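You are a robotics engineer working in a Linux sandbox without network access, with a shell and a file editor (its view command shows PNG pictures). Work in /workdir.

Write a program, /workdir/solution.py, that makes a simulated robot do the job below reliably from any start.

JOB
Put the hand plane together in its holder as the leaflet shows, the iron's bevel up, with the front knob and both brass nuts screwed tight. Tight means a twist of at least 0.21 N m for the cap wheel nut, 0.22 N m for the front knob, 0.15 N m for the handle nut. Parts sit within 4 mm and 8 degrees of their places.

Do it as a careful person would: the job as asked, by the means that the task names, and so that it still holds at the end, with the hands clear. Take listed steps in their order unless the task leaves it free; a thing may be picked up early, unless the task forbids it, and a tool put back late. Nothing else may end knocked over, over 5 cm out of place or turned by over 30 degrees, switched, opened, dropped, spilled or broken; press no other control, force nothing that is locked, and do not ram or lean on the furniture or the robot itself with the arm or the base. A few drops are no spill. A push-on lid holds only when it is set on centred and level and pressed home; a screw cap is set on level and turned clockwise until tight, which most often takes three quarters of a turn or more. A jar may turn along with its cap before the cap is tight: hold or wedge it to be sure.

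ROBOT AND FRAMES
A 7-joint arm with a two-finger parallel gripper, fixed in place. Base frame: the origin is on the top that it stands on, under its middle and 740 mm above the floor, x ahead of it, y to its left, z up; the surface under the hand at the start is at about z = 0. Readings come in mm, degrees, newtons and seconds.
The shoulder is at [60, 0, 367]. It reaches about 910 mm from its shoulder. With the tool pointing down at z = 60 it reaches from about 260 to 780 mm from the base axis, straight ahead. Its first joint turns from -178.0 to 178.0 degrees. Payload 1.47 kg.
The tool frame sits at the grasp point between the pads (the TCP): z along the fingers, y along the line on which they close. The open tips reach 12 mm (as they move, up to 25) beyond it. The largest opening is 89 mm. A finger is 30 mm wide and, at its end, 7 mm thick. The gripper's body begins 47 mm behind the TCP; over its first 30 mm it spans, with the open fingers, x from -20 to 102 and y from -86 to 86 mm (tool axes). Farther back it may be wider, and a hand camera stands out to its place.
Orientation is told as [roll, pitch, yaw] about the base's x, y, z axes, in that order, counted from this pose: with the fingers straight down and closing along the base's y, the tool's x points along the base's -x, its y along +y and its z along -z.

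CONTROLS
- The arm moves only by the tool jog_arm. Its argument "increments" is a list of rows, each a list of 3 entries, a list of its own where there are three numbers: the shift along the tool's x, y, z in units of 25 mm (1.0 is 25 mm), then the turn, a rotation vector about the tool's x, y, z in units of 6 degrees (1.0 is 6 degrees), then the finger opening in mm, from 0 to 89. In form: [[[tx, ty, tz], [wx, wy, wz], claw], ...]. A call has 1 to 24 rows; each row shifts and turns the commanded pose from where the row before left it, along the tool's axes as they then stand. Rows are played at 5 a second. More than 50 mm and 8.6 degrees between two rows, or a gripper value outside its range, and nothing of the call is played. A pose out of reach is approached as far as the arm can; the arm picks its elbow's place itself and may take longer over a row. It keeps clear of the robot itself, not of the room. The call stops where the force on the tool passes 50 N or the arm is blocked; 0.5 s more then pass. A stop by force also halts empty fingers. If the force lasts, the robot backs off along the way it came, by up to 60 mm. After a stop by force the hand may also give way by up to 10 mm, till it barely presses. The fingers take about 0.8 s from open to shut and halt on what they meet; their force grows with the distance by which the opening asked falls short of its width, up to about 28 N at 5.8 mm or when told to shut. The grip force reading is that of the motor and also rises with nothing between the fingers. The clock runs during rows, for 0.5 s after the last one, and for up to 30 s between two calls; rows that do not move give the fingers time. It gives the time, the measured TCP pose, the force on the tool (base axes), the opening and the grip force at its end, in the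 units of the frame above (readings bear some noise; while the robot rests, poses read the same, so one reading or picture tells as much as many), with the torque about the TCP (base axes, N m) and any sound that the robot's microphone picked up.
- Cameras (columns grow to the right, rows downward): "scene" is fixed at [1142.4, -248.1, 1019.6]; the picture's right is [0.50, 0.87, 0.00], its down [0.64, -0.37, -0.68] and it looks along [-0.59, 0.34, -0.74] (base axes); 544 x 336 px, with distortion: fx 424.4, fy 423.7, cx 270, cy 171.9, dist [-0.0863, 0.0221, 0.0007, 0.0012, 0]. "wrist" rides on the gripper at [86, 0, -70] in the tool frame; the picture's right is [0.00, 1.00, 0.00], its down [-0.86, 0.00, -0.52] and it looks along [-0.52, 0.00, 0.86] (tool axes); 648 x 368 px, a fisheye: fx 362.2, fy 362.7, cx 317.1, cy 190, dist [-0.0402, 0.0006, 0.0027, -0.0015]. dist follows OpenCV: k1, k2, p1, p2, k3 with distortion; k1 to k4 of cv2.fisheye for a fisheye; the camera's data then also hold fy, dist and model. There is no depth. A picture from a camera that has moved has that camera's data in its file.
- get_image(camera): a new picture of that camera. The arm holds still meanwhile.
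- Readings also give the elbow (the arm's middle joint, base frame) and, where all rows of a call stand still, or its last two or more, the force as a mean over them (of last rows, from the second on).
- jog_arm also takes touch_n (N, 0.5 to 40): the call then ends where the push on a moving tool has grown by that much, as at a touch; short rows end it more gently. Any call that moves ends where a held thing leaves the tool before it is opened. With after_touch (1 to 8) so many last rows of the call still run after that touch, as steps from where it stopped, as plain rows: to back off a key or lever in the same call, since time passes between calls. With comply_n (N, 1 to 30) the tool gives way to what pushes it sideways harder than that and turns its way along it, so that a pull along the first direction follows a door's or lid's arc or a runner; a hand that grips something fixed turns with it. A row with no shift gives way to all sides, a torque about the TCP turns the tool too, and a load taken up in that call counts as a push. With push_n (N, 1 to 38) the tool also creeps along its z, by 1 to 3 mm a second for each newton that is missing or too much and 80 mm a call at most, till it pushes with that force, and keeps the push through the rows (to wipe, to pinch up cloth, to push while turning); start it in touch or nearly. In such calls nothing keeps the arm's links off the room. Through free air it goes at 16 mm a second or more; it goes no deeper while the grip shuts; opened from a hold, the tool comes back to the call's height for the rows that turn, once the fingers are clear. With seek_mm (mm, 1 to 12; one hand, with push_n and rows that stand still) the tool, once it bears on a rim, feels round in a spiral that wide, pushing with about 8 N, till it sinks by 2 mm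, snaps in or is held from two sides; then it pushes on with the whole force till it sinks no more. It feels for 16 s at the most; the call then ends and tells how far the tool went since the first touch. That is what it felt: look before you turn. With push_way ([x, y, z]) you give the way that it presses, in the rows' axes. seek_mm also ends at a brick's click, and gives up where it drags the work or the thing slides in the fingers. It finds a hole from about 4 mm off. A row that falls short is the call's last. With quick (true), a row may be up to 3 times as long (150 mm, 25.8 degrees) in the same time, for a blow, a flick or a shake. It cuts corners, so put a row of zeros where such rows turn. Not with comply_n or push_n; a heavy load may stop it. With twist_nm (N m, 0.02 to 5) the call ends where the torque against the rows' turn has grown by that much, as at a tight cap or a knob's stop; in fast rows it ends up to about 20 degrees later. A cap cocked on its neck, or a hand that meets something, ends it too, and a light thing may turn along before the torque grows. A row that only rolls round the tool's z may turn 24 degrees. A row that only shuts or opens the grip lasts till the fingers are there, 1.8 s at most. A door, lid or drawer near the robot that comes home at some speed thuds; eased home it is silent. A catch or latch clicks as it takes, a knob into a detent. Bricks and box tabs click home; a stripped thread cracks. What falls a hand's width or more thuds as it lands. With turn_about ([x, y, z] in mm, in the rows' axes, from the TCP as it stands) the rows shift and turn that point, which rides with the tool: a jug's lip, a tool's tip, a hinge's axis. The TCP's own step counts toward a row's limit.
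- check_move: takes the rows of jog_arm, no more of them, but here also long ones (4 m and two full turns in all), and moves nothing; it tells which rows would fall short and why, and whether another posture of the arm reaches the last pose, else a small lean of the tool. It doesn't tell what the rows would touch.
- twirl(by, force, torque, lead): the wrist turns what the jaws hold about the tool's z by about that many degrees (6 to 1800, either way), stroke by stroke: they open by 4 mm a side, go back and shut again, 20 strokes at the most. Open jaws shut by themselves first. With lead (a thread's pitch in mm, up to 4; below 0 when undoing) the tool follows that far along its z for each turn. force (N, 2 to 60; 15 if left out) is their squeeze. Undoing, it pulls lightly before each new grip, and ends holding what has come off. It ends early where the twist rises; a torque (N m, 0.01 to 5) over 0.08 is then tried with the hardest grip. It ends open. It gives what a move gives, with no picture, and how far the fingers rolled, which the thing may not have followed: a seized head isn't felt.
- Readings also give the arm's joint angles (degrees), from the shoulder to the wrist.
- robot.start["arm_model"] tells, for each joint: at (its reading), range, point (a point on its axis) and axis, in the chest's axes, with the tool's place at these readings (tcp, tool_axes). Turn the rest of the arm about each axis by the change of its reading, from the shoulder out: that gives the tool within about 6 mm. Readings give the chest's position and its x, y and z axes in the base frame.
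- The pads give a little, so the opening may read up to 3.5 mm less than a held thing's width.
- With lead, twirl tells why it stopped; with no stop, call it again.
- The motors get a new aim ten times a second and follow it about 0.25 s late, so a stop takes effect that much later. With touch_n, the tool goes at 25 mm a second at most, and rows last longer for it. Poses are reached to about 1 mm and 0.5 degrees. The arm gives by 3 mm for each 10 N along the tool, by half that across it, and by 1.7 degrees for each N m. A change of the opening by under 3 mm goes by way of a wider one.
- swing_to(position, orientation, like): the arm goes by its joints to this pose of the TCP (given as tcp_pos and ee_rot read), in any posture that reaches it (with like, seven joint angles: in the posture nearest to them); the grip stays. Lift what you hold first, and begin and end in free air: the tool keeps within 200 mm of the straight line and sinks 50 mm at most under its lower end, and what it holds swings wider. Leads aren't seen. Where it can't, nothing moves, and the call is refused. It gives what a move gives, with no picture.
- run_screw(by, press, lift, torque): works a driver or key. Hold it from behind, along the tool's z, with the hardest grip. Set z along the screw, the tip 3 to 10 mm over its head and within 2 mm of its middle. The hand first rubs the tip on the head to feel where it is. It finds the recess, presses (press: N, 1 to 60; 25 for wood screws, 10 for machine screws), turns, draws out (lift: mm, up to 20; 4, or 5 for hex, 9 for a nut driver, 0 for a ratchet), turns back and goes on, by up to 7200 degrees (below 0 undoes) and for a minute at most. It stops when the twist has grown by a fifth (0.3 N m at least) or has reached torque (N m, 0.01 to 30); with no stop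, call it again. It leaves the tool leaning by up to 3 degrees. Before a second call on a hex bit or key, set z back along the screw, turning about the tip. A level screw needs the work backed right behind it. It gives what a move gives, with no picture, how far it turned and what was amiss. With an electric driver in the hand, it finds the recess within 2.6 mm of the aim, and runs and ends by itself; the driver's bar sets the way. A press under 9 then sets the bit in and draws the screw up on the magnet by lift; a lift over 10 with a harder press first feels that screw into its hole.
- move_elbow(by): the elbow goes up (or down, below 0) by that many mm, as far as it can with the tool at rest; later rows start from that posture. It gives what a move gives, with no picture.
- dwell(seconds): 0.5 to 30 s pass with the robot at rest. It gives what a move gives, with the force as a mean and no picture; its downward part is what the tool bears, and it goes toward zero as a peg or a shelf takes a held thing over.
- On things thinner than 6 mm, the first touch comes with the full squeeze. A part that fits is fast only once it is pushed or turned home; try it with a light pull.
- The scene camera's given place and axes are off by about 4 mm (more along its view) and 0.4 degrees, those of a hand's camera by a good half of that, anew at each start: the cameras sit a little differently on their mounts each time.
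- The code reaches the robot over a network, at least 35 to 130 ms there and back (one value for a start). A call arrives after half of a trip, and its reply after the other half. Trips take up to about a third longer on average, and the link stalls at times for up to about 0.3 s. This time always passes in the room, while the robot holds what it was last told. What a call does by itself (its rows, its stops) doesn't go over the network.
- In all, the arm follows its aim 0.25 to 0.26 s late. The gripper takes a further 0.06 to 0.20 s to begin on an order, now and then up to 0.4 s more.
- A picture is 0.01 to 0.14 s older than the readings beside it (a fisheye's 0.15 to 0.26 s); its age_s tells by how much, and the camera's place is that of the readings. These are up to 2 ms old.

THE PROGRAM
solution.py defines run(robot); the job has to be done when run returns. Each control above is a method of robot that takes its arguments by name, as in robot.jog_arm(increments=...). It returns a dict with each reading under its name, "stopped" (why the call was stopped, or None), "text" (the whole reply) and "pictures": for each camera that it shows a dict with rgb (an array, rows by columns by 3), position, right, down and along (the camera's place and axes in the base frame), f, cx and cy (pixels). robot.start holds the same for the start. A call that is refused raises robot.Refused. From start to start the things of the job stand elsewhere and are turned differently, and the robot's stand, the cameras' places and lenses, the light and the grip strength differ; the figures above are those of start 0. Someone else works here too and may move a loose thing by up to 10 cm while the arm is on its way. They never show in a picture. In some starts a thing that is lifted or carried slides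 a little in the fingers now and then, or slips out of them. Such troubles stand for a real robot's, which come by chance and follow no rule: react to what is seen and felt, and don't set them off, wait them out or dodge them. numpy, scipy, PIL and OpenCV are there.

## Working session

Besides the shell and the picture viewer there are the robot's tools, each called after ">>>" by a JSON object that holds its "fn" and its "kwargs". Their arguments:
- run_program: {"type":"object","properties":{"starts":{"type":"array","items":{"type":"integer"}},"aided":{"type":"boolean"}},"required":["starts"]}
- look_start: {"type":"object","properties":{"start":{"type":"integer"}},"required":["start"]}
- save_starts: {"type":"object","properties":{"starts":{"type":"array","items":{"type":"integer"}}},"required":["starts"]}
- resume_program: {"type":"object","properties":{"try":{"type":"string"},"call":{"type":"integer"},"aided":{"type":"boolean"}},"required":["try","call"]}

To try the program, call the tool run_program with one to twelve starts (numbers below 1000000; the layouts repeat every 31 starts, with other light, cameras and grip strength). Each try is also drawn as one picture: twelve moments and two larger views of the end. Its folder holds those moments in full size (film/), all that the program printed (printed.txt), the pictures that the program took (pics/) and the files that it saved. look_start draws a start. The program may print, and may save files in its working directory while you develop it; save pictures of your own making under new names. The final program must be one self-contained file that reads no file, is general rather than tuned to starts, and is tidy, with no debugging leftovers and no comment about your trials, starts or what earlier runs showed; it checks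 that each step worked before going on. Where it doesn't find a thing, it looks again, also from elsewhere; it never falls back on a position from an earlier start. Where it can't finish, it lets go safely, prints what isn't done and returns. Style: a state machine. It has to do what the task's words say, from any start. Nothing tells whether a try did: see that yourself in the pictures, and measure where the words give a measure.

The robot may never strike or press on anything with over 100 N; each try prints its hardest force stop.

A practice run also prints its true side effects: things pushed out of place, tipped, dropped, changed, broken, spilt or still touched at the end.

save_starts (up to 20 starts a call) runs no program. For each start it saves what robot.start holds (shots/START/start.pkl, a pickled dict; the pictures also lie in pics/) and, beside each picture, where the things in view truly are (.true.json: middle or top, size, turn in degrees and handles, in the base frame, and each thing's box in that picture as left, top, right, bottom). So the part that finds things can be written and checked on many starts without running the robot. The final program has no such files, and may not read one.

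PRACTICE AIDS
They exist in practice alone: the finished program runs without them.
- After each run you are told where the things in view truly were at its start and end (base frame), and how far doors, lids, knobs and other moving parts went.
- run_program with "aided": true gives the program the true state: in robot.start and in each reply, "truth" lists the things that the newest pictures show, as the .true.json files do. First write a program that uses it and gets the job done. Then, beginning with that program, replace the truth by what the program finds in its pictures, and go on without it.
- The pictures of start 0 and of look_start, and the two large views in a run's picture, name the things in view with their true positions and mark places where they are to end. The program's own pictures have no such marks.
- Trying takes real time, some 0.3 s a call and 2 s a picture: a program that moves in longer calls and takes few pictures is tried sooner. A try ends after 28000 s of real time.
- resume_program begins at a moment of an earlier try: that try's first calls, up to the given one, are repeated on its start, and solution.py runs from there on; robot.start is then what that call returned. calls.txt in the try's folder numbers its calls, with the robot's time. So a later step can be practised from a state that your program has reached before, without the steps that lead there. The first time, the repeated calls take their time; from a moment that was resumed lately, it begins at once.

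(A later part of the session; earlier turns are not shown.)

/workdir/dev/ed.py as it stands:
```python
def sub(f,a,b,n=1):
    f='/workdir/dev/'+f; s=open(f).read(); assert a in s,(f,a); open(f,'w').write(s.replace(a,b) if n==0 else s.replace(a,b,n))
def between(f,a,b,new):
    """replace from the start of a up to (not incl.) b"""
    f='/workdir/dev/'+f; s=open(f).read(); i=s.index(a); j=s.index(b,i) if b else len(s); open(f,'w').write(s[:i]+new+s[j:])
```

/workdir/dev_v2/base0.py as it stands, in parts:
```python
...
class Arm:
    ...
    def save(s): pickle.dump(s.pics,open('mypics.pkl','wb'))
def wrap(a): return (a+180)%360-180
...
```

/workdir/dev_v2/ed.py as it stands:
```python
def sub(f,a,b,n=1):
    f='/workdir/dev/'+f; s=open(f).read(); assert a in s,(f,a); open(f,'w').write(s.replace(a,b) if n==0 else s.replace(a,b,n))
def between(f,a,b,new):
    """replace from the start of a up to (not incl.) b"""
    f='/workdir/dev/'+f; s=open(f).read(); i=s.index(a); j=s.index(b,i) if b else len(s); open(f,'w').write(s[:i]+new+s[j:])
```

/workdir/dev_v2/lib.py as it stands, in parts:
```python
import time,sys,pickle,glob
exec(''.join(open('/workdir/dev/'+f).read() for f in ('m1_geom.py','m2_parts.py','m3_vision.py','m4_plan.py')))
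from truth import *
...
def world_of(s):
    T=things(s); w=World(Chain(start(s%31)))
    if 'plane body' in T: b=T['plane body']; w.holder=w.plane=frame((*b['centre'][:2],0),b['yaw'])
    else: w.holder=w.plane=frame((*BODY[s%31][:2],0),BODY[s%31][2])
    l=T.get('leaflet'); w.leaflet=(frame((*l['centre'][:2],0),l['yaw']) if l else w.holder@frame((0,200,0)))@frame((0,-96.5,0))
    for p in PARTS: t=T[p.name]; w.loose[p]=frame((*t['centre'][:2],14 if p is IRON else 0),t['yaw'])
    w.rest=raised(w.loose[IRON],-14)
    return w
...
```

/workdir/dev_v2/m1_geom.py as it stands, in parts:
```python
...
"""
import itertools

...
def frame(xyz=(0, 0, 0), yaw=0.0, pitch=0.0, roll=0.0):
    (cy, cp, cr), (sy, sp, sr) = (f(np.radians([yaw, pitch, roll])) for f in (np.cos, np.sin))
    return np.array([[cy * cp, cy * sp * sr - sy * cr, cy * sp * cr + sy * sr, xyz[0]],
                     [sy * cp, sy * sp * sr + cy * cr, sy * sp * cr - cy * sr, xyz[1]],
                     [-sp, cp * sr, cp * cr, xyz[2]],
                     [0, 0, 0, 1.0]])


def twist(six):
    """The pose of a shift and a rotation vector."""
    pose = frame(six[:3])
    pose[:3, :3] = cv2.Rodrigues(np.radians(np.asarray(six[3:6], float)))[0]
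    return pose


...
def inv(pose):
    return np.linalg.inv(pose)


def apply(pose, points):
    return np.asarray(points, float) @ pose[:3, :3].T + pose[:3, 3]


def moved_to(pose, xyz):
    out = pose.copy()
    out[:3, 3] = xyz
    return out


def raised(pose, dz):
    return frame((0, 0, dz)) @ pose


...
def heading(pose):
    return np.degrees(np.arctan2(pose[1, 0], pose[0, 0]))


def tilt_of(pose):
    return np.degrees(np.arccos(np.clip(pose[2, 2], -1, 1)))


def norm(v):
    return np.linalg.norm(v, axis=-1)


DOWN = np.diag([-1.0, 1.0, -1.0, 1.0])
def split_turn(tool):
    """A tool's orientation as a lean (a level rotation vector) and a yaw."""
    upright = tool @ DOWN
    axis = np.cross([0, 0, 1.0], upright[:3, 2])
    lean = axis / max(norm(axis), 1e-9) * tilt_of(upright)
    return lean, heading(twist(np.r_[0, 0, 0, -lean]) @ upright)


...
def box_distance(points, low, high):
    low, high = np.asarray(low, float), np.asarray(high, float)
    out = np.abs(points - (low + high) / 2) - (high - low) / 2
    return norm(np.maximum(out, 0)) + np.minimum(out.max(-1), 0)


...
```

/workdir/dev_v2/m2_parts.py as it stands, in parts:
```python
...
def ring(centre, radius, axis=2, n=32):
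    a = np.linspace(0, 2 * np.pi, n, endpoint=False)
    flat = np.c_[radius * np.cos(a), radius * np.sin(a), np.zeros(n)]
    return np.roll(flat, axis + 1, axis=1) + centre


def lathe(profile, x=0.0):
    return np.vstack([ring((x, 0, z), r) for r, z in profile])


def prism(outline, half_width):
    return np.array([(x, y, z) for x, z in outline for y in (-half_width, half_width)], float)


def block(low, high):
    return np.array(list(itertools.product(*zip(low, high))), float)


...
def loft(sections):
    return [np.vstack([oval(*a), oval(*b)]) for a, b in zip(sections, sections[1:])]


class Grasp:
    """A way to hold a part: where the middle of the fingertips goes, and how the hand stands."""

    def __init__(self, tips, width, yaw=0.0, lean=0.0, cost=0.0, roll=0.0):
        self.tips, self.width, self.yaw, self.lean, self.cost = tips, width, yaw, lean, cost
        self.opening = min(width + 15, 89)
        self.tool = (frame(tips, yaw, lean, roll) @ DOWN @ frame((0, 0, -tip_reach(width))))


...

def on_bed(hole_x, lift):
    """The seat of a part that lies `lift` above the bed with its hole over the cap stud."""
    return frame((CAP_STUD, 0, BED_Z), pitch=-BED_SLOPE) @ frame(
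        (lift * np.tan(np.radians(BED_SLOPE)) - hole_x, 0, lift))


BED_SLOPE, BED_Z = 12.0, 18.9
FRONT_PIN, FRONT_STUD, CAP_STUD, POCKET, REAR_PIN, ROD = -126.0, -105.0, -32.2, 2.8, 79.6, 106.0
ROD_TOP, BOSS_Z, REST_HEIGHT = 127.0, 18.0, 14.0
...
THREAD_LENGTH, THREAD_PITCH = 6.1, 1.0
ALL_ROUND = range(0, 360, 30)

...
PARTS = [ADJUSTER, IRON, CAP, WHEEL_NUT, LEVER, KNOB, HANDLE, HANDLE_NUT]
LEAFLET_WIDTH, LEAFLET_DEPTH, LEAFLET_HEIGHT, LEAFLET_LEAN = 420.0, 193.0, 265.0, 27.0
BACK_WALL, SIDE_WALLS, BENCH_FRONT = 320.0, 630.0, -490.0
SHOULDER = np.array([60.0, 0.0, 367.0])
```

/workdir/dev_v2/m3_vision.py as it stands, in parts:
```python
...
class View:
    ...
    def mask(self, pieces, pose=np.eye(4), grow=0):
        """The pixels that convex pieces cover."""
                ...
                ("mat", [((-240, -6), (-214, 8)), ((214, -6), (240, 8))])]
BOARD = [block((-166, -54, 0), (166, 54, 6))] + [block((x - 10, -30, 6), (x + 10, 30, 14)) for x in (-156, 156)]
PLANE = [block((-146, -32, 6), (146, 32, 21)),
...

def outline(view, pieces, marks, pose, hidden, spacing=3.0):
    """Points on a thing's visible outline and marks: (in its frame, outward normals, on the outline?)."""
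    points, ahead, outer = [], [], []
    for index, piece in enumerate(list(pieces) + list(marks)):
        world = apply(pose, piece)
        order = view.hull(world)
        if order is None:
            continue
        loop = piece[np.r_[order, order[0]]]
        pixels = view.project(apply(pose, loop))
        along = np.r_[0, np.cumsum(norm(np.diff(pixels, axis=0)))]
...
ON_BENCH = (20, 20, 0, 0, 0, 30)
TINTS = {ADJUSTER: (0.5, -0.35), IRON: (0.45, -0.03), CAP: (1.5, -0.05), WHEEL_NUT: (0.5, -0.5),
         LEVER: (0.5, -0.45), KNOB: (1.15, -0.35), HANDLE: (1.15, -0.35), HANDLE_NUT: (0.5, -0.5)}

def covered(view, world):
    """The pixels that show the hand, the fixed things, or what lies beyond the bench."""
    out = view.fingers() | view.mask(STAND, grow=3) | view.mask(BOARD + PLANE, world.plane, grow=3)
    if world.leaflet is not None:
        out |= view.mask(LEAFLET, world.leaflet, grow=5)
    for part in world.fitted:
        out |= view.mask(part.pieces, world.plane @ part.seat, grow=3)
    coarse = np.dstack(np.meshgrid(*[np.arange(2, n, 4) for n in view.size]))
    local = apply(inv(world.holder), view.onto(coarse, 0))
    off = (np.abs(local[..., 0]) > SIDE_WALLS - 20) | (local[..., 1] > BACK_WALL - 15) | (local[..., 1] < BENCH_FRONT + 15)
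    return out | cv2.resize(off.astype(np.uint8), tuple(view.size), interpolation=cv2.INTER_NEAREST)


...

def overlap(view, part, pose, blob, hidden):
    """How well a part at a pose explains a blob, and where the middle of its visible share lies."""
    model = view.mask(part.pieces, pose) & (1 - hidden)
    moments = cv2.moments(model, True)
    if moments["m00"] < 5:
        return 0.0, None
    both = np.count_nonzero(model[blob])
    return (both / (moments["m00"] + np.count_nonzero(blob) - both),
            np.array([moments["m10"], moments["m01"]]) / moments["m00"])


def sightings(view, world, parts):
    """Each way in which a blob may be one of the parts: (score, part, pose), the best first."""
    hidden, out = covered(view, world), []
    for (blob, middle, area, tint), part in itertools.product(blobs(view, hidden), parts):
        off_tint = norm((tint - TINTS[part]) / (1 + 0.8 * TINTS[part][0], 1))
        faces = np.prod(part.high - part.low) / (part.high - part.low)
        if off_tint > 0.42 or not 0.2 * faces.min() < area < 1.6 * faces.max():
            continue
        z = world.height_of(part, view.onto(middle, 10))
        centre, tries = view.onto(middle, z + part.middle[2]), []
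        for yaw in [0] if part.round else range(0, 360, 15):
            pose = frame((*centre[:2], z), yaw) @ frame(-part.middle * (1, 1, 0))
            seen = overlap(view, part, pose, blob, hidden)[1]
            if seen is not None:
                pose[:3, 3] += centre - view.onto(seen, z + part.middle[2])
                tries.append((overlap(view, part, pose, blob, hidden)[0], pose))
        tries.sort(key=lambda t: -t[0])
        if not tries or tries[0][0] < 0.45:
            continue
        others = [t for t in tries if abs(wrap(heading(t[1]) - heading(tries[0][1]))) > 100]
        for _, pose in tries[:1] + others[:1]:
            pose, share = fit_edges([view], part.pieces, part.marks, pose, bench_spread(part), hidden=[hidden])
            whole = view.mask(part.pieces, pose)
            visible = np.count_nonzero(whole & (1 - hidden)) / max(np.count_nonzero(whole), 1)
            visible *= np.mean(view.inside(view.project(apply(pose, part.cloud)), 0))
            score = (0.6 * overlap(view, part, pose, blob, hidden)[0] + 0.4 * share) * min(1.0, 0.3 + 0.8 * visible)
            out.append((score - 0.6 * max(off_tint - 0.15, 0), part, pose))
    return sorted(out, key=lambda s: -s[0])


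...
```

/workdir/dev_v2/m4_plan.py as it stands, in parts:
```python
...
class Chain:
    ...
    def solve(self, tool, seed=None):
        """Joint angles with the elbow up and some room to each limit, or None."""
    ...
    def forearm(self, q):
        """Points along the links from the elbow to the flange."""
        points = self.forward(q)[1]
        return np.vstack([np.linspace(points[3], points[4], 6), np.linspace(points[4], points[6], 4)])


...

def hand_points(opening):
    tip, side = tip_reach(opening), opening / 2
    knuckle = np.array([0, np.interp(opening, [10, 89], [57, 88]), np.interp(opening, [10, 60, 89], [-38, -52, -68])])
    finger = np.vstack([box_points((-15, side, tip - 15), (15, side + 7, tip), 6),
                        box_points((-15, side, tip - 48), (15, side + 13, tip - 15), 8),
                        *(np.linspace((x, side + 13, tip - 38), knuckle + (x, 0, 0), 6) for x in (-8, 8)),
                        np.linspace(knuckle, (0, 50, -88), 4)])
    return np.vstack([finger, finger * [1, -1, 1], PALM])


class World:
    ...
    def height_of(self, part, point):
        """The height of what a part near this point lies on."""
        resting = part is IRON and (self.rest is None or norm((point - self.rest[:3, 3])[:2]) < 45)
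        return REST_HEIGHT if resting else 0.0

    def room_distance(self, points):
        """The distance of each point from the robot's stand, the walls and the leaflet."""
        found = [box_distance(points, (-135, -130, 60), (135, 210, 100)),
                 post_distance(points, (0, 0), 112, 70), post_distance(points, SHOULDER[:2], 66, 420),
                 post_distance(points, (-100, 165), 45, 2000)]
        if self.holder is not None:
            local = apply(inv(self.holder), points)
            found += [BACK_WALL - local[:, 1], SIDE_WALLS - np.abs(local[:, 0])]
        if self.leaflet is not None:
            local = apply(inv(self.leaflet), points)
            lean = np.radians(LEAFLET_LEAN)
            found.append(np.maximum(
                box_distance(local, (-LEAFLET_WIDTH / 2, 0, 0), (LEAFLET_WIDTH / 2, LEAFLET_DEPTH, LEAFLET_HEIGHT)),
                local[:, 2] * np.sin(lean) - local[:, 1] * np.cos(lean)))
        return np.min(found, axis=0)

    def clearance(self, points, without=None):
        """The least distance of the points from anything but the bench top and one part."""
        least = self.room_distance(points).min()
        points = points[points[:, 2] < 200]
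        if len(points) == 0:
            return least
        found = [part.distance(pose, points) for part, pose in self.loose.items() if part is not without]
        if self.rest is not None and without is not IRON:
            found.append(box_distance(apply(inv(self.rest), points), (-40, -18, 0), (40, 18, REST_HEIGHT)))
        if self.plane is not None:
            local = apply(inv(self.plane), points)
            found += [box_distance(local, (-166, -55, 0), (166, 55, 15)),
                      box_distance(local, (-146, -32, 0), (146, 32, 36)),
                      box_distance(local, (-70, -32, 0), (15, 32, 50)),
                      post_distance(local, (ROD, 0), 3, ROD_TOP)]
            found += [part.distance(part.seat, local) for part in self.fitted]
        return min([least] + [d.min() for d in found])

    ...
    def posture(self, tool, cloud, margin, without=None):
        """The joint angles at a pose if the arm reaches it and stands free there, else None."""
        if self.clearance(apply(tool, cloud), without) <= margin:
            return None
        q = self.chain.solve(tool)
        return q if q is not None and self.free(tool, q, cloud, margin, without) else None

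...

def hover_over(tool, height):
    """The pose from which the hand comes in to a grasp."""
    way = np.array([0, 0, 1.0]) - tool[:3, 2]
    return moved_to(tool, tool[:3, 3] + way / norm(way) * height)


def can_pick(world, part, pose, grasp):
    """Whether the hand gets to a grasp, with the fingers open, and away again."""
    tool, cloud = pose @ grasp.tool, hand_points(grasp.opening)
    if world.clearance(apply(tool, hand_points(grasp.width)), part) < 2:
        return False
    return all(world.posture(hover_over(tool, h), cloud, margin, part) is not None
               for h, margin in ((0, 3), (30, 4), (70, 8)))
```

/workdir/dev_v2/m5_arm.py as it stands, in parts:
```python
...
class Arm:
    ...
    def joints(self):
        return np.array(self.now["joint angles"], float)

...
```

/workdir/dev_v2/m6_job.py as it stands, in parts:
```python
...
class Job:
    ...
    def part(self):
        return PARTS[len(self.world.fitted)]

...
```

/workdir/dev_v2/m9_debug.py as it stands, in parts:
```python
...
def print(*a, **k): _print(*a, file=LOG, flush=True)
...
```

View /workdir/pics/o1.png

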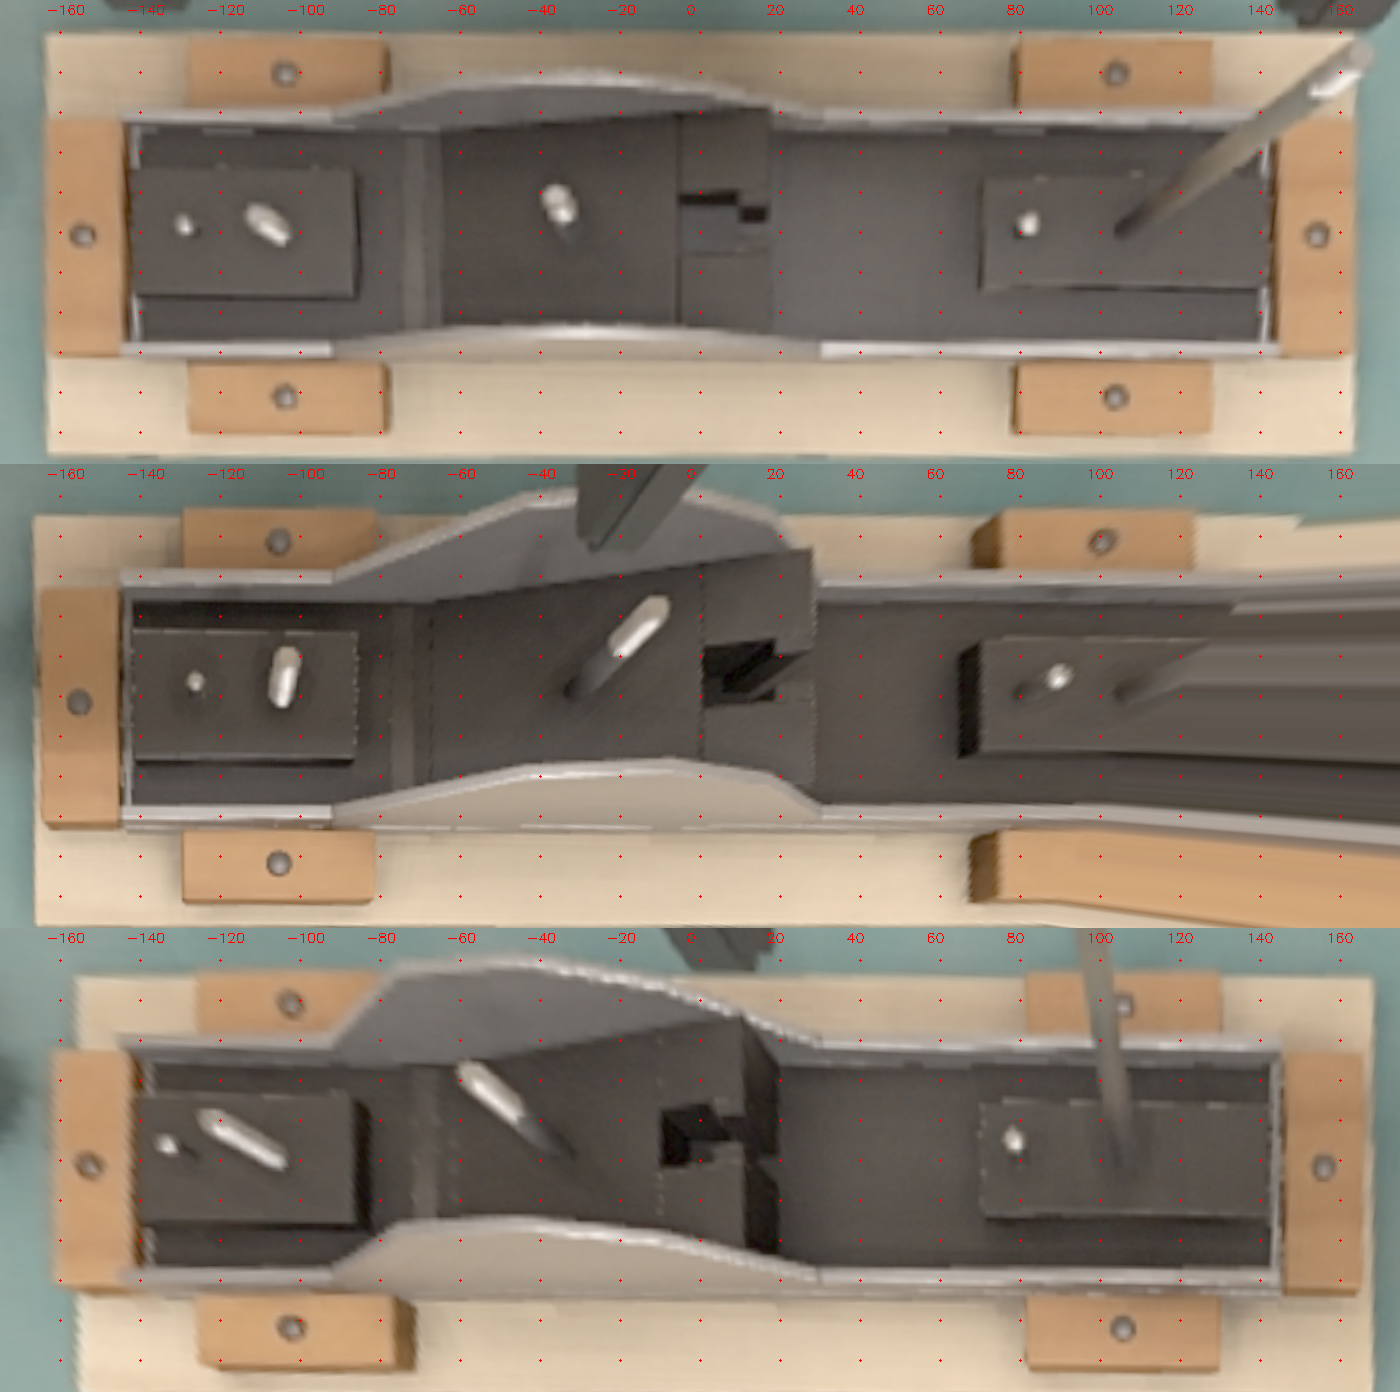

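```bash
cd /workdir/dev
python3 - <<'E'
from ed import *
between('m2_parts.py','class Grasp:','def on_bed','''def mirrored(pieces, axes=(1,)):
    for axis in axes:
        pieces = pieces + [piece * (1 - 2 * np.eye(3)[axis]) for piece in pieces]
    return pieces


def tip_reach(opening):
    """How far the fingertips reach beyond the TCP."""
    return float(np.interp(opening, [0, 20, 35, 50, 70, 89], [24.8, 25.2, 24.5, 23.0, 19.0, 12.4]))


class Grasp:
    """A way to hold a part: the fingertips' pose in the part's frame, and the width between them."""

    def __init__(self, tips, width, cost=0.0):
        self.width, self.cost, self.opening = width, cost, min(width + 15, 89)
        self.tool = tips @ DOWN @ frame((0, 0, -tip_reach(width)))


class Pinch:
    """A place where the pads can squeeze a part: `across` two faces, or `around` a round section."""

    def __init__(self, centre, width, across=None, around=None, cost=0.0):
        self.centre, self.width, self.across, self.around, self.cost = centre, width, across, around, cost

    def directions(self, pose):
        """The lines along which the fingers may close, for the part at this pose."""
        if self.around is None:
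            return [pose[:3, :3] @ self.across / norm(self.across)]
        axis = pose[:3, :3] @ self.around
        level = np.cross(axis, (1e-6, 0, 1))
        return [apply(twist(np.r_[0, 0, 0, axis * turn]), level / norm(level)) for turn in range(0, 180, 30)]


class Solid:
    """A thing made of convex pieces."""

    def __init__(self, pieces):
        self.pieces, points = pieces, np.vstack(pieces)
        self.corners = points[ConvexHull(points).vertices]
        self.low, self.high = points.min(0), points.max(0)
        self.middle, self.size = (self.low + self.high) / 2, norm(self.high - self.low)
        self.faces = [np.unique(ConvexHull(piece).equations.round(4), axis=0) for piece in pieces]

    def distance(self, pose, points):
        """Each point's distance from the thing at a pose; below zero inside it."""
        local = apply(inv(pose), points)
        out = box_distance(local, self.low, self.high)
        near = out < 25
        if near.any():
            exact = np.min([(local[near] @ f[:, :3].T + f[:, 3]).max(1) for f in self.faces], 0)
            out[near] = np.maximum(out[near], exact)
        return out


class Part(Solid):
    """A loose part, with its colour, its marks (circles on it) and its seat in the plane's frame.

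    `nose` is the x of the hole or head that goes in first, `rims` are the heights over the seat
    at which the part may catch. It is fitted with one of `grasps`; where none of them will do,
    it is taken at one of `pinches` and first stood in a better place.
    """

    def __init__(self, name, tint, pieces, marks, seat, nose, rims, grasps, pinches, torque=None):
        super().__init__(pieces)
        self.name, self.tint, self.marks, self.seat = name, np.array(tint), marks, seat
        self.nose, self.rims = np.array([nose, 0, 0]), rims
        self.grasps, self.pinches, self.torque = grasps, pinches, torque
        self.round = torque is not None
        self.cloud = spread_over(pieces, 150)


def spread_over(pieces, count):
    """So many points of convex pieces, as far apart as may be."""
    chance = np.random.default_rng(0)
    pool = np.vstack([np.einsum("nk,nkd->nd", chance.dirichlet([0.3] * 3, 600), chance.choice(piece, (600, 3)))
                      for piece in pieces])
    chosen, gaps = [], norm(pool - pool.mean(0))
    for _ in range(count):
        chosen.append(pool[gaps.argmax()])
        gaps = np.minimum(gaps, norm(pool - chosen[-1]))
    return np.array(chosen)


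def bore(x, radius, height):
    return [ring((x, 0, z), radius) for z in (0, height)]


def all_round(height, width):
    return [Grasp(frame((0, 0, height), yaw), width) for yaw in range(0, 360, 30)]


''')
between('m2_parts.py','ALL_ROUND = ','PARTS = ','''X, Y, Z = np.eye(3)
BRASS, ROSEWOOD = (0.5, -0.48), (1.15, -0.35)

ADJUSTER = Part(
    "depth adjuster", (0.5, -0.35),
    [lathe([(6.8, 0), (6.8, 11)], -26.4), lathe([(2, 11), (2, 20.5)], -26.4),
     np.vstack([ring((x, 0, 9), 2.5, 0) for x in (-21, 15.2)]),
     np.vstack([ring((x, 0, 9), 9, 0) for x in (15.2, 33)])],
    bore(-26.4, 6.8, 11), frame((POCKET + 26.4, 0, 12)), -26.4, (15.5, 12),
    [Grasp(frame((23, 0, 5.0), 0, -14), 18), Grasp(frame((23, 0, 5.8), 180, 18), 18, cost=1)],
    [Pinch((24, 0, 9), 18, around=X), Pinch((-26.4, 0, 6), 13.6, around=Z, cost=3),
     Pinch((0, 0, 7), 66.2, X, cost=2)])
IRON = Part(
    "plane iron", (0.45, -0.03),
    [prism([(-53, 0), (53, 0), (53, 4.8), (-46.5, 4.8)], 25.5)],
    bore(-18.5, 4.25, 4.8) + bore(16.3, 3.75, 4.8), on_bed(-18.5, 0), -18.5, (30.5, 7),
    [Grasp(frame((48, 0, -0.8)), 51), Grasp(frame((48, 0, -0.8), 0, 8), 51, cost=0.5)],
    [Pinch((x, 0, 2.4), 51, Y, cost=abs(x) / 30) for x in (-38, -20, 0, 20, 40)])
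CAP = Part(
    "lever cap", (1.5, -0.05),
    [prism([(-36.4, 0), (9.2, 0), (11.4, 9.1), (-22.4, 16.3)], 21.8),
     prism([(5.2, 10.9), (10.3, 18.7), (21, 22.7), (33.8, 21), (36.5, 17), (32.6, 12.5), (27.9, 10.4), (7, 10)], 11.7)],
    [apply(frame((-11.5, 0, 13.9), pitch=BED_SLOPE), ring((0, 0, 0), 3.85)), ring((-14.5, 0, 0), 3.85)],
    on_bed(-14.5, 4.8), -14.5, (25.5,),
    [Grasp(frame((25, 0, 10.5), 0, 6), 24), Grasp(frame((25, 0, 11.5), 180, 8), 24, cost=1)],
    [Pinch((-10, 0, 7), 43.6, Y), Pinch((27, 0, 17), 23.4, Y, cost=1),
     Pinch((-17, 0, 7.5), 15.8, (0.1, 0, 1), cost=2)])
WHEEL_NUT = Part(
    "cap wheel nut", BRASS,
    [lathe([(6.7, 0), (6.7, 17.4)]), lathe([(14.5, 17.4), (14.5, 27.8)])],
    bore(0, 3.1, 27.8) + [ring((0, 0, z), 14.2) for z in (17.4, 27.8)], frame((CAP_STUD, 0, 38.7)), 0, (10,),
    all_round(18.5, 30), [Pinch((0, 0, 22.6), 29, around=Z), Pinch((0, 0, 13.9), 27.8, Z, cost=3)], torque=0.21)
LEVER = Part(
    "mouth lever", BRASS,
    [block((-23.8, -10.8, 0), (23.2, 10.8, 2.7)), block((-23.8, -10.8, 0), (-18.5, 10.8, 19.3))],
    bore(-9, 2.8, 2.7) + bore(12, 3.7, 2.7), frame((FRONT_STUD - 12, 0, BOSS_Z)), 12, (16, 6.5),
    [Grasp(frame((-14, 0, 1.3), 180), 22), Grasp(frame((-14, 0, 1.3)), 22, cost=0.5)],
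    [Pinch((-21, 0, 10), 21.6, Y), Pinch((-21.2, 0, 13), 5.3, X, cost=1), Pinch((0, 0, 1.4), 21.6, Y, cost=1),
     Pinch((-0.3, 0, 1.4), 47, X, cost=2), Pinch((8, 0, 1.4), 2.7, Z, cost=3)])
KNOB = Part(
    "front knob", ROSEWOOD,
    [lathe([(12.9, 0), (12.9, 3.4), (9.5, 12)]), lathe([(9.5, 12), (10.1, 17)]),
     lathe([(10.1, 17), (13.6, 22), (17.1, 28), (18.5, 33), (19, 38), (18.2, 43), (16.5, 47), (14.1, 50.5), (4.9, 53.1)])],
    [ring((0, 0, 53.1), 4.9), ring((0, 0, 0), 12.6)], frame((FRONT_STUD, 0, BOSS_Z + 3)), 0, (13,),
    all_round(25, 38), [Pinch((0, 0, 37), 38, around=Z)], torque=0.22)
HANDLE = Part(
    "plane handle", ROSEWOOD,
    loft([(-33.7, 33.7, 11.8, 0, 5), (-33.9, 33.4, 11.8, 9, 5), (-29.5, 28.8, 11.1, 13, 4), (-13.3, 25.3, 11.7, 19, 3),
          (-13.3, 24, 11.6, 30, 3), (-14.6, 21.7, 11.8, 43, 3), (-20.9, 15.3, 11.8, 67, 3), (-23.2, 13.2, 11.9, 78, 3),
          (-23.9, 18.2, 11.8, 88, 3), (-22.1, 34, 11.5, 97, 3), (-18.2, 32.3, 9.2, 100, 3)]),
    bore(0, 3.4, 99.9), frame((ROD, 0, BOSS_Z)), 0, (108.5, 10),
    [Grasp(frame((-3, 0, 66)), 24), Grasp(frame((-3, 0, 66), 180), 24, cost=0.5)],
    [Pinch((-4, 0, 76), 23.7, Y), Pinch((0, 0, 55), 23.7, Y, cost=0.5),
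     Pinch((0.4, 0, 55), 35.3, (1, 0, 0.26), cost=1.5), Pinch((0, 0, 5), 67.3, X, cost=4)])
HANDLE_NUT = Part(
    "handle nut", BRASS,
    [lathe([(10.15, 0), (10.15, 14), (9.7, 14.4)])],
    bore(0, 3.15, 14.4) + bore(0, 9.7, 14.4), frame((ROD, 0, BOSS_Z + 100)), 0, (8.5,),
    all_round(3.5, 21), [Pinch((0, 0, 7.2), 20.3, around=Z), Pinch((0, 0, 7.2), 14.4, Z, cost=3)], torque=0.15)
''')
sub('m2_parts.py','''SHOULDER = np.array([60.0, 0.0, 367.0])
''','''SHOULDER = np.array([60.0, 0.0, 367.0])

PLANE = Solid(
    [block((-167, -53, 0), (167, 53, 6)), block((-145, -31, 6), (145, 31, 12)),
     block((-143, -16, 12), (-86, 16, BOSS_Z)), block((70, -14, 12), (143, 14, BOSS_Z)),
     prism([(-66, 11), (17, 11), (17, 29.3), (-66, 12)], 27), lathe([(4, 12), (4, ROD_TOP)], ROD)]
    + [lathe([(3, 12), (3, top)], x) for x, top in ((FRONT_PIN, 24.5), (FRONT_STUD, 34), (CAP_STUD, 49), (REAR_PIN, 28))]
    + mirrored([block((81, 31, 6), (129, 50, 14.2)), block((143, 0, 6), (166, 31, 15))], (0, 1))
    + mirrored([block((-145, 27, 6), (145, 31, 20)),
                prism([(-92, 20), (-55, 41), (-25, 44), (2, 37), (31, 20)], 2) + (0, 29, 0)]))
IRON_REST = Solid([block((-40, -18, 0), (40, 18, REST_HEIGHT))])
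STAND = [block((-135, -130, 66), (135, 210, 100)), lathe([(112, 0), (112, 66)]),
         lathe([(66, 100), (66, 420)], SHOULDER[0])]
LEAFLET = [np.array([(x, y, z) for x in (-LEAFLET_WIDTH / 2, LEAFLET_WIDTH / 2)
                     for y, z in ((0, 0), (LEAFLET_DEPTH, 0), (135, LEAFLET_HEIGHT))])]
''')
between('m3_vision.py','BOARD = [','\n\ndef outline','')
between('m3_vision.py','TINTS = {','\n\ndef covered','')
sub('m3_vision.py','view.mask(BOARD + PLANE, world.plane, grow=3)','view.mask(PLANE.pieces, world.plane, grow=4)')
sub('m3_vision.py','norm((tint - TINTS[part]) / (1 + 0.8 * TINTS[part][0], 1))','off_colour(part, tint)')
sub('m3_vision.py','def overlap(','''def off_colour(part, tint):
    return norm((tint[..., :2] - part.tint) / (1 + 0.8 * part.tint[0], 1))


def overlap(''')

# planning
sub('m4_plan.py','''def hand_points(opening):
    tip, side = tip_reach(opening), opening / 2
''','''@functools.cache
def hand_points(opening):
    tip, side = tip_reach(opening), opening / 2
''')
sub('m1_geom.py','import itertools','import functools\nimport itertools')
between('m4_plan.py','        if self.rest is not None and without is not IRON:','        return min([least]','''        if self.rest is not None:
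            found.append(IRON_REST.distance(self.rest, points))
        if self.plane is not None:
            found.append(PLANE.distance(self.plane, points))
            found += [part.distance(self.plane @ part.seat, points) for part in self.fitted]
''')
sub('m4_plan.py','''    def room_distance(''','''    def stands(self, part, pose):
        """Whether a part at this pose stands the right way up on the mat or on its rest."""
        return tilt_of(pose) < 6 and abs(pose[2, 3] - self.height_of(part, pose[:3, 3])) < 3

    def room_distance(''')
between('m4_plan.py','def can_pick(',None,'''def can_pick(world, part, pose, grasp):
    """Whether the hand gets to a grasp, with the fingers open, and away again."""
    tool, cloud = pose @ grasp.tool, hand_points(grasp.opening)
    if world.clearance(apply(tool, hand_points(grasp.width)), part) < 1:
        return False
    if any(part.distance(pose, apply(hover_over(tool, h), cloud)).min() < 2.5 for h in range(0, 60, 10)):
        return False
    margins = (3, 4, 8) if world.stands(part, pose) else (1, 2, 6)
    return all(world.posture(hover_over(tool, h), cloud, margin, part) is not None
               for h, margin in zip((0, 30, 70), margins))


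RELEASE_TURNS = np.array([frame(pitch=lean, roll=roll) @ DOWN
                          for lean in range(-70, 71, 5) for roll in (0, -10, 10, -20, 20, -30, 30)])


@functools.cache
def hand_corners(width, opening):
    points = np.vstack([hand_points(width), hand_points(opening)])
    return points[ConvexHull(points).vertices]


def releases(part, held, grasp):
    """The costs and the tool's poses for letting go of a held part over the mat at the origin.

    The cheapest leave the part upright, with the least way to fall and the least lean of the hand.
    """
    turns = np.concatenate([[moved_to(inv(held), 0)], RELEASE_TURNS])
    ups = turns[:, 2, :3].T
    part_low = (apply(held, part.corners) @ ups).min(0)
    height = np.maximum(-part_low, 1 - (hand_corners(grasp.width, grasp.opening) @ ups).min(0))
    tilt, lean = (np.degrees(np.arccos(np.clip(c, -1, 1))) for c in (held[:3, 2] @ ups, -ups[2]))
    turns[:, :3, 3] = -turns[:, :3, :3] @ apply(held, part.middle)
    turns[:, 2, 3] = height
    return tilt / 4 + (height + part_low) / 3 + lean / 30 + np.maximum(lean - 70, 0), turns


def pad_contact(part, grasp):
    """How much of each pad lies on the part, from 0 to 1; zero too if the shut hand cuts into it."""
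    held = inv(grasp.tool)
    if part.distance(held, hand_points(grasp.width)).min() < -1.5:
        return 0.0
    x, z = np.meshgrid(np.arange(-13, 13.1, 2), tip_reach(grasp.width) - np.arange(1, 30, 1.5))
    pads = (np.c_[x.ravel(), np.full(x.size, side * grasp.width / 2), z.ravel()] for side in (-1, 1))
    return min(1.0, *(np.sum(part.distance(held, pad) < 1.0) / 25 for pad in pads))


def fetches(part, pose):
    """Grasps that bring a part to a better place or stand it up, the most promising first."""
    queue = []
    for pinch in part.pinches:
        for axis in pinch.directions(pose):
            slope = np.degrees(np.arcsin(np.clip(axis[2], -1, 1)))
            base = frame(apply(pose, pinch.centre), np.degrees(np.arctan2(-axis[0], axis[1])), roll=slope)
            for lean, side, roll, depth in itertools.product(range(-60, 61, 10) if abs(slope) < 42 else (),
                                                             (0, 180), (0, -12, 12), (9, 5, 1.5)):
                tips = base @ frame(pitch=lean) @ frame(yaw=side, roll=roll) @ frame((0, 0, -depth))
                grasp = Grasp(inv(pose) @ tips, pinch.width)
                lowest = apply(pose @ grasp.tool, hand_corners(grasp.width, grasp.opening))[:, 2].min()
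                grasp = Grasp(inv(pose) @ raised(tips, max(0, 1 - lowest)), pinch.width)
                grasp.cost = (pinch.cost + abs(lean) / 20 + abs(roll) / 4 + abs(slope) / 10 + (9 - depth) / 10
                              + releases(part, inv(grasp.tool), grasp)[0].min())
                queue.append((grasp.cost, len(queue), False, grasp))
    heapq.heapify(queue)
    while queue:
        cost, index, checked, grasp = heapq.heappop(queue)
        if checked:
            yield grasp
        elif (contact := pad_contact(part, grasp)) > 0.2:
            heapq.heappush(queue, (cost + 3 * (1 - contact), index, True, grasp))
''')
sub('m1_geom.py','import itertools','import heapq\nimport itertools')
E
cat > t_plan.py <<'E'
from lib import *
def desc(pose,g):
    T=pose@g.tool; lean,yaw=split_turn(T); c,turns=releases(p,inv(g.tool),g); k=c.argmin(); P=turns[k]@inv(g.tool)
    return 'w%.0f lean%.0f cost%.1f c%.1f -> tilt%.0f drop%.1f lean%.0f'%(g.width,norm(lean),g.cost,pad_contact(p,g),tilt_of(P),apply(P,p.corners)[:,2].min(),tilt_of(turns[k]@DOWN))
if __name__=='__main__':
  for s in range(31):
    w=world_of(s); o=[]; t0=time.time()
    for p in PARTS:
        pose=w.loose[p]
        g=[g for g in p.grasps if can_pick(w,p,pose,g)]
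        if not g:
            f=next((g for g in fetches(p,pose) if can_pick(w,p,pose,g)),None)
            o.append('%s: %s'%(p.name[-6:],f and desc(pose,f)))
        elif not p.round and g[0] is not p.grasps[0]: o.append(p.name+'*')
        del w.loose[p]; w.fitted.append(p)
    print(s,'%.1fs'%(time.time()-t0),'; '.join(o))
E
python3 --version; python3 t_plan.py
```

```text
Python 3.13.15
0 1.1s  lever: w22 lean10 cost0.8 c1.0 -> tilt0 drop-0.0 lean10; plane handle*
1 1.3s er cap: w44 lean0 cost0.0 c1.0 -> tilt0 drop0.0 lean0
2 1.2s juster: w18 lean0 cost0.0 c1.0 -> tilt0 drop-0.0 lean0
3 1.2s plane iron*; le nut: w20 lean10 cost0.8 c1.0 -> tilt0 drop0.0 lean10
4 1.6s e iron: w51 lean20 cost4.1 c1.0 -> tilt5 drop1.0 lean15; handle: w24 lean10 cost0.8 c1.0 -> tilt0 drop-0.0 lean10; le nut: w20 lean10 cost0.8 c1.0 -> tilt0 drop0.0 lean10
5 1.0s e iron: w51 lean0 cost1.5 c1.0 -> tilt0 drop0.1 lean0; le nut: w20 lean10 cost0.8 c1.0 -> tilt0 drop-0.0 lean10
6 1.4s e iron: w51 lean12 cost6.4 c1.0 -> tilt12 drop0.0 lean0; er cap: w44 lean0 cost0.0 c1.0 -> tilt0 drop0.0 lean0;  lever: w22 lean10 cost0.8 c1.0 -> tilt0 drop0.0 lean10
7 2.2s e iron: w51 lean20 cost4.5 c1.0 -> tilt5 drop0.0 lean15; handle: w24 lean20 cost1.7 c1.0 -> tilt0 drop0.0 lean20
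8 2.9s handle: w67 lean50 cost8.2 c0.8 -> tilt0 drop-0.0 lean50
9 1.7s juster: w18 lean0 cost0.0 c1.0 -> tilt0 drop-0.0 lean0; t knob: w38 lean10 cost0.8 c1.0 -> tilt0 drop0.0 lean10
10 1.6s  lever: w22 lean20 cost2.1 c1.0 -> tilt0 drop-0.0 lean20; le nut: w20 lean30 cost2.5 c1.0 -> tilt0 drop0.0 lean30
11 1.4s e iron: w51 lean10 cost3.0 c1.0 -> tilt5 drop-0.0 lean5;  lever: w22 lean10 cost0.8 c1.0 -> tilt0 drop0.0 lean10; handle: w24 lean10 cost0.8 c1.0 -> tilt0 drop0.0 lean10
12 3.1s plane iron*;  lever: w22 lean10 cost0.8 c1.0 -> tilt0 drop-0.0 lean10; handle: None
13 1.6s juster: w18 lean10 cost0.8 c1.0 -> tilt0 drop0.0 lean10; e iron: w51 lean30 cost4.9 c1.0 -> tilt5 drop1.7 lean25
14 1.0s er cap: w44 lean0 cost0.0 c1.0 -> tilt0 drop0.0 lean0; le nut: w20 lean10 cost0.8 c1.0 -> tilt0 drop0.0 lean10
15 2.6s handle: None
16 1.7s plane iron*; handle: w24 lean30 cost2.5 c1.0 -> tilt0 drop-0.0 lean30
17 1.6s  lever: w22 lean20 cost2.1 c1.0 -> tilt0 drop-0.0 lean20; le nut: w20 lean10 cost0.8 c1.0 -> tilt0 drop-0.0 lean10
18 0.6s 
19 1.1s  lever: w5 lean20 cost3.4 c1.0 -> tilt0 drop-0.0 lean20
20 1.1s  lever: w5 lean0 cost1.4 c1.0 -> tilt0 drop0.0 lean0; handle: w24 lean0 cost0.5 c1.0 -> tilt0 drop0.0 lean0
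21 0.7s er cap: w44 lean0 cost0.0 c1.0 -> tilt0 drop0.0 lean0
22 1.1s e iron: w51 lean20 cost3.5 c1.0 -> tilt5 drop0.0 lean15
23 0.8s 
24 1.7s juster: w18 lean12 cost3.8 c1.0 -> tilt0 drop0.0 lean12; e iron: w51 lean20 cost3.5 c1.0 -> tilt5 drop0.0 lean15
25 0.8s plane iron*; mouth lever*; le nut: w20 lean10 cost0.8 c1.0 -> tilt0 drop0.0 lean10
26 2.2s juster: w66 lean20 cost3.7 c0.7 -> tilt0 drop-0.0 lean20; e iron: w51 lean20 cost4.5 c1.0 -> tilt5 drop-0.0 lean15; er cap: w44 lean20 cost1.7 c1.0 -> tilt0 drop-0.0 lean20; mouth lever*
27 2.8s plane iron*; er cap: w44 lean0 cost0.0 c1.0 -> tilt0 drop0.0 lean0; handle: None
28 1.1s handle: w24 lean30 cost2.5 c1.0 -> tilt0 drop-0.0 lean30
29 1.2s e iron: w51 lean20 cost4.1 c1.0 -> tilt5 drop1.0 lean15
30 0.8s 
```

```bash
cd /workdir/dev; cat > t11.py <<'E'
from lib import *
for s,p in ((2,ADJUSTER),(9,ADJUSTER),(6,CAP)):
    w=world_of(s); pose=w.loose[p]
    for q in PARTS[:PARTS.index(p)]: del w.loose[q]; w.fitted.append(q)
    for g in p.grasps:
        tool=pose@g.tool; cloud=hand_points(g.opening)
        print(s,p.name,w.clearance(apply(tool,hand_points(g.width)),p),[round(p.distance(pose,apply(hover_over(tool,h),cloud)).min(),1) for h in range(0,60,10)],[(round(w.clearance(apply(hover_over(tool,h),cloud),p),1),w.chain.solve(hover_over(tool,h)) is not None) for h in (0,30,70)])
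for s in (8,12,15,27):
    w=world_of(s); p=HANDLE; pose=w.loose[p]
    for q in PARTS[:6]: del w.loose[q]; w.fitted.append(q)
    d=pose[:2,3]-SHOULDER[:2]; print(s,pose[:2,3],'r',norm(d),'yaw rel',wrap(heading(pose)-np.degrees(np.arctan2(d[1],d[0]))),'holder',apply(inv(w.holder),pose[:3,3]))
    for g in fetches(p,pose):
        tool=pose@g.tool; cloud=hand_points(g.opening)
        if w.posture(tool,cloud,3,p) is not None and g.cost<9:
            print('   w%.0f lean %.0f cost %.1f'%(g.width,tilt_of(tool@DOWN),g.cost),apply(g.tool,(0,0,24)).round(0),min(round(p.distance(pose,apply(hover_over(tool,h),cloud)).min(),1) for h in range(0,60,10)), min(round(p.distance(pose,apply(tool@frame((0,0,-h)),cloud)).min(),1) for h in range(0,60,10)),[w.posture(hover_over(tool,h),cloud,4,p) is not None for h in (30,70)])
E
python3 t11.py | awk '{k[$1$2$3]++; if (k[$1$2$3]<=2) print}' | head -50
```

```text
2 depth adjuster 16.32955925356651 [np.float64(7.5), np.float64(8.1), np.float64(11.9), np.float64(19.1), np.float64(25.1), np.float64(31.9)] [(np.float64(10.5), True), (np.float64(25.1), True), (np.float64(25.0), True)]
2 depth adjuster 15.031480627487042 [np.float64(7.5), np.float64(8.1), np.float64(11.7), np.float64(18.8), np.float64(25.1), np.float64(31.5)] [(np.float64(10.0), False), (np.float64(25.0), False), (np.float64(25.0), False)]
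9 depth adjuster 25.27682690579541 [np.float64(7.5), np.float64(8.1), np.float64(11.9), np.float64(19.1), np.float64(25.1), np.float64(31.9)] [(np.float64(25.3), True), (np.float64(25.1), True), (np.float64(25.7), True)]
9 depth adjuster 25.36015205938787 [np.float64(7.5), np.float64(8.1), np.float64(11.7), np.float64(18.8), np.float64(25.1), np.float64(31.5)] [(np.float64(25.4), True), (np.float64(25.2), True), (np.float64(25.1), True)]
6 lever cap -0.06435719861775624 [np.float64(3.5), np.float64(7.8), np.float64(9.2), np.float64(19.2), np.float64(27.7), np.float64(37.6)] [(np.float64(-0.1), True), (np.float64(5.0), True), (np.float64(11.7), True)]
6 lever cap 13.407505361245455 [np.float64(0.9), np.float64(7.8), np.float64(9.2), np.float64(19.2), np.float64(27.5), np.float64(37.5)] [(np.float64(13.4), True), (np.float64(15.1), True), (np.float64(23.8), True)]
8 [796. 332.] r 807.4156302673364 yaw rel -65.27951470030888 holder [346. -18.   0.]
   w35 lean 61 cost 8.0 [ 1.  7. 51.] -2.7 4.6 [True, True]
   w67 lean 40 cost 7.3 [-0.  9.  7.] 1.2 1.2 [True, True]
   w67 lean 40 cost 7.3 [-0.  9.  7.] 1.2 1.2 [True, True]
   w35 lean 61 cost 8.4 [ 1.  4. 53.] -2.4 4.6 [True, True]
   w67 lean 50 cost 8.2 [-0. 10. 10.] 7.1 7.1 [True, True]
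   w67 lean 50 cost 8.6 [-0.  7. 10.] 7.1 7.1 [True, True]
12 [798. 282.] r 790.0430368024264 yaw rel -114.9125476913677 holder [298. -18.   0.]
15 [751. 424.] r 810.7138829451485 yaw rel -116.53342289583385 holder [251.  24.   0.]
27 [752. 469.] r 835.9575348066431 yaw rel -67.12728628836243 holder [252. 119.   0.]
```

```bash
cd /workdir/dev; python3 - <<'E'
from ed import *
between('m4_plan.py','def hover_over(','def can_pick(','''def hover_over(tool, distance):
    """The pose from which the hand comes in to a grasp."""
    return tool @ frame((0, 0, -distance))


''')
sub('m4_plan.py','range(-60, 61, 10) if','range(-70, 71, 10) if')
sub('m4_plan.py','.min() < 2.5 for h','.min() < 2 for h')
E
cat > t11.py <<'E'
from lib import *
w=world_of(2); p=ADJUSTER; pose=w.loose[p]; g=p.grasps[0]; tool=pose@g.tool
print(can_pick(w,p,pose,g)); q=w.chain.solve(tool); L=w.chain.forearm(q); print(L.round(0),w.clearance(L),apply(tool,hand_points(g.opening))[:,2].min())
for s in (12,15,27):
    w=world_of(s); p=HANDLE; pose=w.loose[p]
    for q in PARTS[:6]: del w.loose[q]; w.fitted.append(q)
    n=0
    for g in fetches(p,pose):
        tool=pose@g.tool; cloud=hand_points(g.opening); q=w.chain.solve(tool)
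        if q is not None:
            n+=1; L=w.chain.forearm(q)
            if n%4==1 and n<30: print(s,'   w%.0f lean %.0f cost %.1f'%(g.width,tilt_of(tool@DOWN),g.cost),apply(g.tool,(0,0,24)).round(0),'hand %.0f links %.0f z %.0f'%(w.clearance(apply(tool,cloud),p),w.clearance(L),L[:,2].min()),can_pick(w,p,pose,g))
E
python3 t11.py
```

```text
False
[[223. 121. 585.]
 [251. 144. 526.]
 [280. 168. 466.]
 [308. 192. 406.]
 [337. 215. 347.]
 [365. 239. 287.]
 [365. 239. 287.]
 [378. 250. 250.]
 [391. 261. 212.]
 [404. 271. 175.]] 54.14661016759595 1.921005810894716
12    w35 lean 61 cost 8.0 [ 1.  7. 51.] hand 25 links 23 z 135 False
12    w35 lean 61 cost 8.4 [ 1.  4. 54.] hand -4 links 27 z 138 False
12    w67 lean 40 cost 7.7 [-0.  6.  7.] hand 25 links 28 z 140 False
12    w67 lean 50 cost 8.6 [-0.  7. 10.] hand 21 links 33 z 121 False
12    w67 lean 40 cost 8.1 [-0.  4.  7.] hand -4 links 27 z 140 False
12    w24 lean 70 cost 10.6 [-0.  0. 55.] hand 35 links 99 z 113 True
12    w35 lean 68 cost 12.1 [-0.  4. 53.] hand 13 links 31 z 102 False
15    w35 lean 61 cost 8.0 [ 1.  7. 51.] hand 2 links 26 z 135 False
15    w35 lean 61 cost 8.4 [ 1.  4. 54.] hand -3 links 28 z 138 False
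15    w67 lean 40 cost 7.7 [-0.  6.  7.] hand 10 links 28 z 140 False
15    w67 lean 50 cost 8.6 [-0.  7. 10.] hand 2 links 12 z 121 False
15    w35 lean 71 cost 10.2 [ 0.  1. 55.] hand -3 links 26 z 112 False
15    w35 lean 68 cost 11.7 [-1.  8. 52.] hand -1 links 6 z 108 False
27    w35 lean 61 cost 8.0 [ 1.  7. 51.] hand 14 links 12 z 131 False
27    w35 lean 61 cost 8.7 [ 1.  1. 55.] hand 1 links 12 z 134 False
27    w35 lean 71 cost 10.2 [ 0.  1. 55.] hand 0 links 24 z 95 False
27    w35 lean 68 cost 11.7 [-1.  8. 52.] hand 25 links 32 z 117 False
```

```bash
cd /workdir/dev; python3 - <<'E'
from ed import *
between('m2_parts.py','        self.faces = ','\n\nclass Part','''        self.bounds = [(piece.min(0), piece.max(0), np.unique(ConvexHull(piece).equations.round(4), axis=0))
                       for piece in pieces]

    def distance(self, pose, points):
        """Each point's distance from the thing at a pose; below zero inside it."""
        local = apply(inv(pose), points)
        out = box_distance(local, self.low, self.high)
        near = local[out < 60]
        if len(near):
            out[out < 60] = np.min([np.maximum(box_distance(near, low, high), (near @ faces[:, :3].T + faces[:, 3]).max(1))
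                                    for low, high, faces in self.bounds], 0)
        return out
''')
E
python3 t_plan.py | cut -c1-220 | grep -v '^[0-9]* [0-9.]*s $'
```

```text
0 1.3s  lever: w22 lean10 cost0.8 c1.0 -> tilt0 drop-0.0 lean10; plane handle*
1 1.0s er cap: w44 lean0 cost0.0 c1.0 -> tilt0 drop0.0 lean0
3 1.7s plane iron*; le nut: w20 lean10 cost0.8 c1.0 -> tilt0 drop0.0 lean10
4 2.2s e iron: w51 lean20 cost4.1 c1.0 -> tilt5 drop1.0 lean15; handle: w24 lean10 cost0.8 c1.0 -> tilt0 drop-0.0 lean10; le nut: w20 lean10 cost0.8 c1.0 -> tilt0 drop0.0 lean10
5 1.5s e iron: w51 lean0 cost1.5 c1.0 -> tilt0 drop0.1 lean0; le nut: w20 lean10 cost0.8 c1.0 -> tilt0 drop-0.0 lean10
6 1.9s e iron: w51 lean12 cost6.4 c1.0 -> tilt12 drop0.0 lean0; er cap: w44 lean0 cost0.0 c1.0 -> tilt0 drop0.0 lean0;  lever: w22 lean10 cost0.8 c1.0 -> tilt0 drop0.0 lean10
7 2.0s e iron: w51 lean20 cost4.5 c1.0 -> tilt5 drop0.0 lean15; handle: w24 lean20 cost1.7 c1.0 -> tilt0 drop0.0 lean20
8 4.0s handle: w35 lean61 cost8.0 c1.0 -> tilt0 drop0.0 lean61
9 1.6s t knob: w38 lean10 cost0.8 c1.0 -> tilt0 drop0.0 lean10
10 2.7s  lever: w22 lean20 cost2.1 c1.0 -> tilt0 drop-0.0 lean20; le nut: w20 lean30 cost2.5 c1.0 -> tilt0 drop0.0 lean30
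11 2.1s e iron: w51 lean10 cost3.0 c1.0 -> tilt5 drop-0.0 lean5;  lever: w22 lean10 cost0.8 c1.0 -> tilt0 drop0.0 lean10; handle: w24 lean10 cost0.8 c1.0 -> tilt0 drop0.0 lean10
12 4.3s plane iron*;  lever: w22 lean10 cost0.8 c1.0 -> tilt0 drop-0.0 lean10; handle: w67 lean40 cost7.7 c0.5 -> tilt0 drop0.0 lean40
13 1.8s juster: w18 lean10 cost0.8 c1.0 -> tilt0 drop0.0 lean10; e iron: w51 lean20 cost4.5 c1.0 -> tilt5 drop0.0 lean15
14 1.2s er cap: w44 lean0 cost0.0 c1.0 -> tilt0 drop0.0 lean0; le nut: w20 lean10 cost0.8 c1.0 -> tilt0 drop0.0 lean10
15 4.8s handle: None
16 1.7s plane iron*; handle: w24 lean30 cost2.5 c1.0 -> tilt0 drop-0.0 lean30
17 1.8s  lever: w22 lean20 cost2.1 c1.0 -> tilt0 drop-0.0 lean20; le nut: w20 lean10 cost0.8 c1.0 -> tilt0 drop-0.0 lean10
19 1.4s  lever: w5 lean20 cost3.4 c1.0 -> tilt0 drop-0.0 lean20
20 1.8s  lever: w5 lean0 cost1.4 c1.0 -> tilt0 drop0.0 lean0; handle: w24 lean0 cost0.5 c1.0 -> tilt0 drop0.0 lean0
21 1.0s er cap: w44 lean0 cost0.0 c1.0 -> tilt0 drop0.0 lean0
22 1.7s e iron: w51 lean20 cost3.5 c1.0 -> tilt5 drop0.0 lean15
24 2.8s juster: w18 lean12 cost3.8 c1.0 -> tilt0 drop0.0 lean12; e iron: w51 lean20 cost3.5 c1.0 -> tilt5 drop0.0 lean15
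25 1.1s plane iron*; mouth lever*; le nut: w20 lean10 cost0.8 c1.0 -> tilt0 drop0.0 lean10
26 2.3s juster: w18 lean30 cost2.5 c1.0 -> tilt0 drop0.0 lean30; e iron: w51 lean20 cost4.1 c1.0 -> tilt5 drop1.0 lean15; er cap: w44 lean20 cost1.7 c1.0 -> tilt0 drop-0.0 lean20; mouth lever*
27 5.9s plane iron*; er cap: w44 lean0 cost0.0 c1.0 -> tilt0 drop0.0 lean0; handle: None
28 1.8s handle: w24 lean30 cost2.5 c1.0 -> tilt0 drop-0.0 lean30
29 1.6s e iron: w51 lean20 cost4.1 c1.0 -> tilt5 drop1.0 lean15
```

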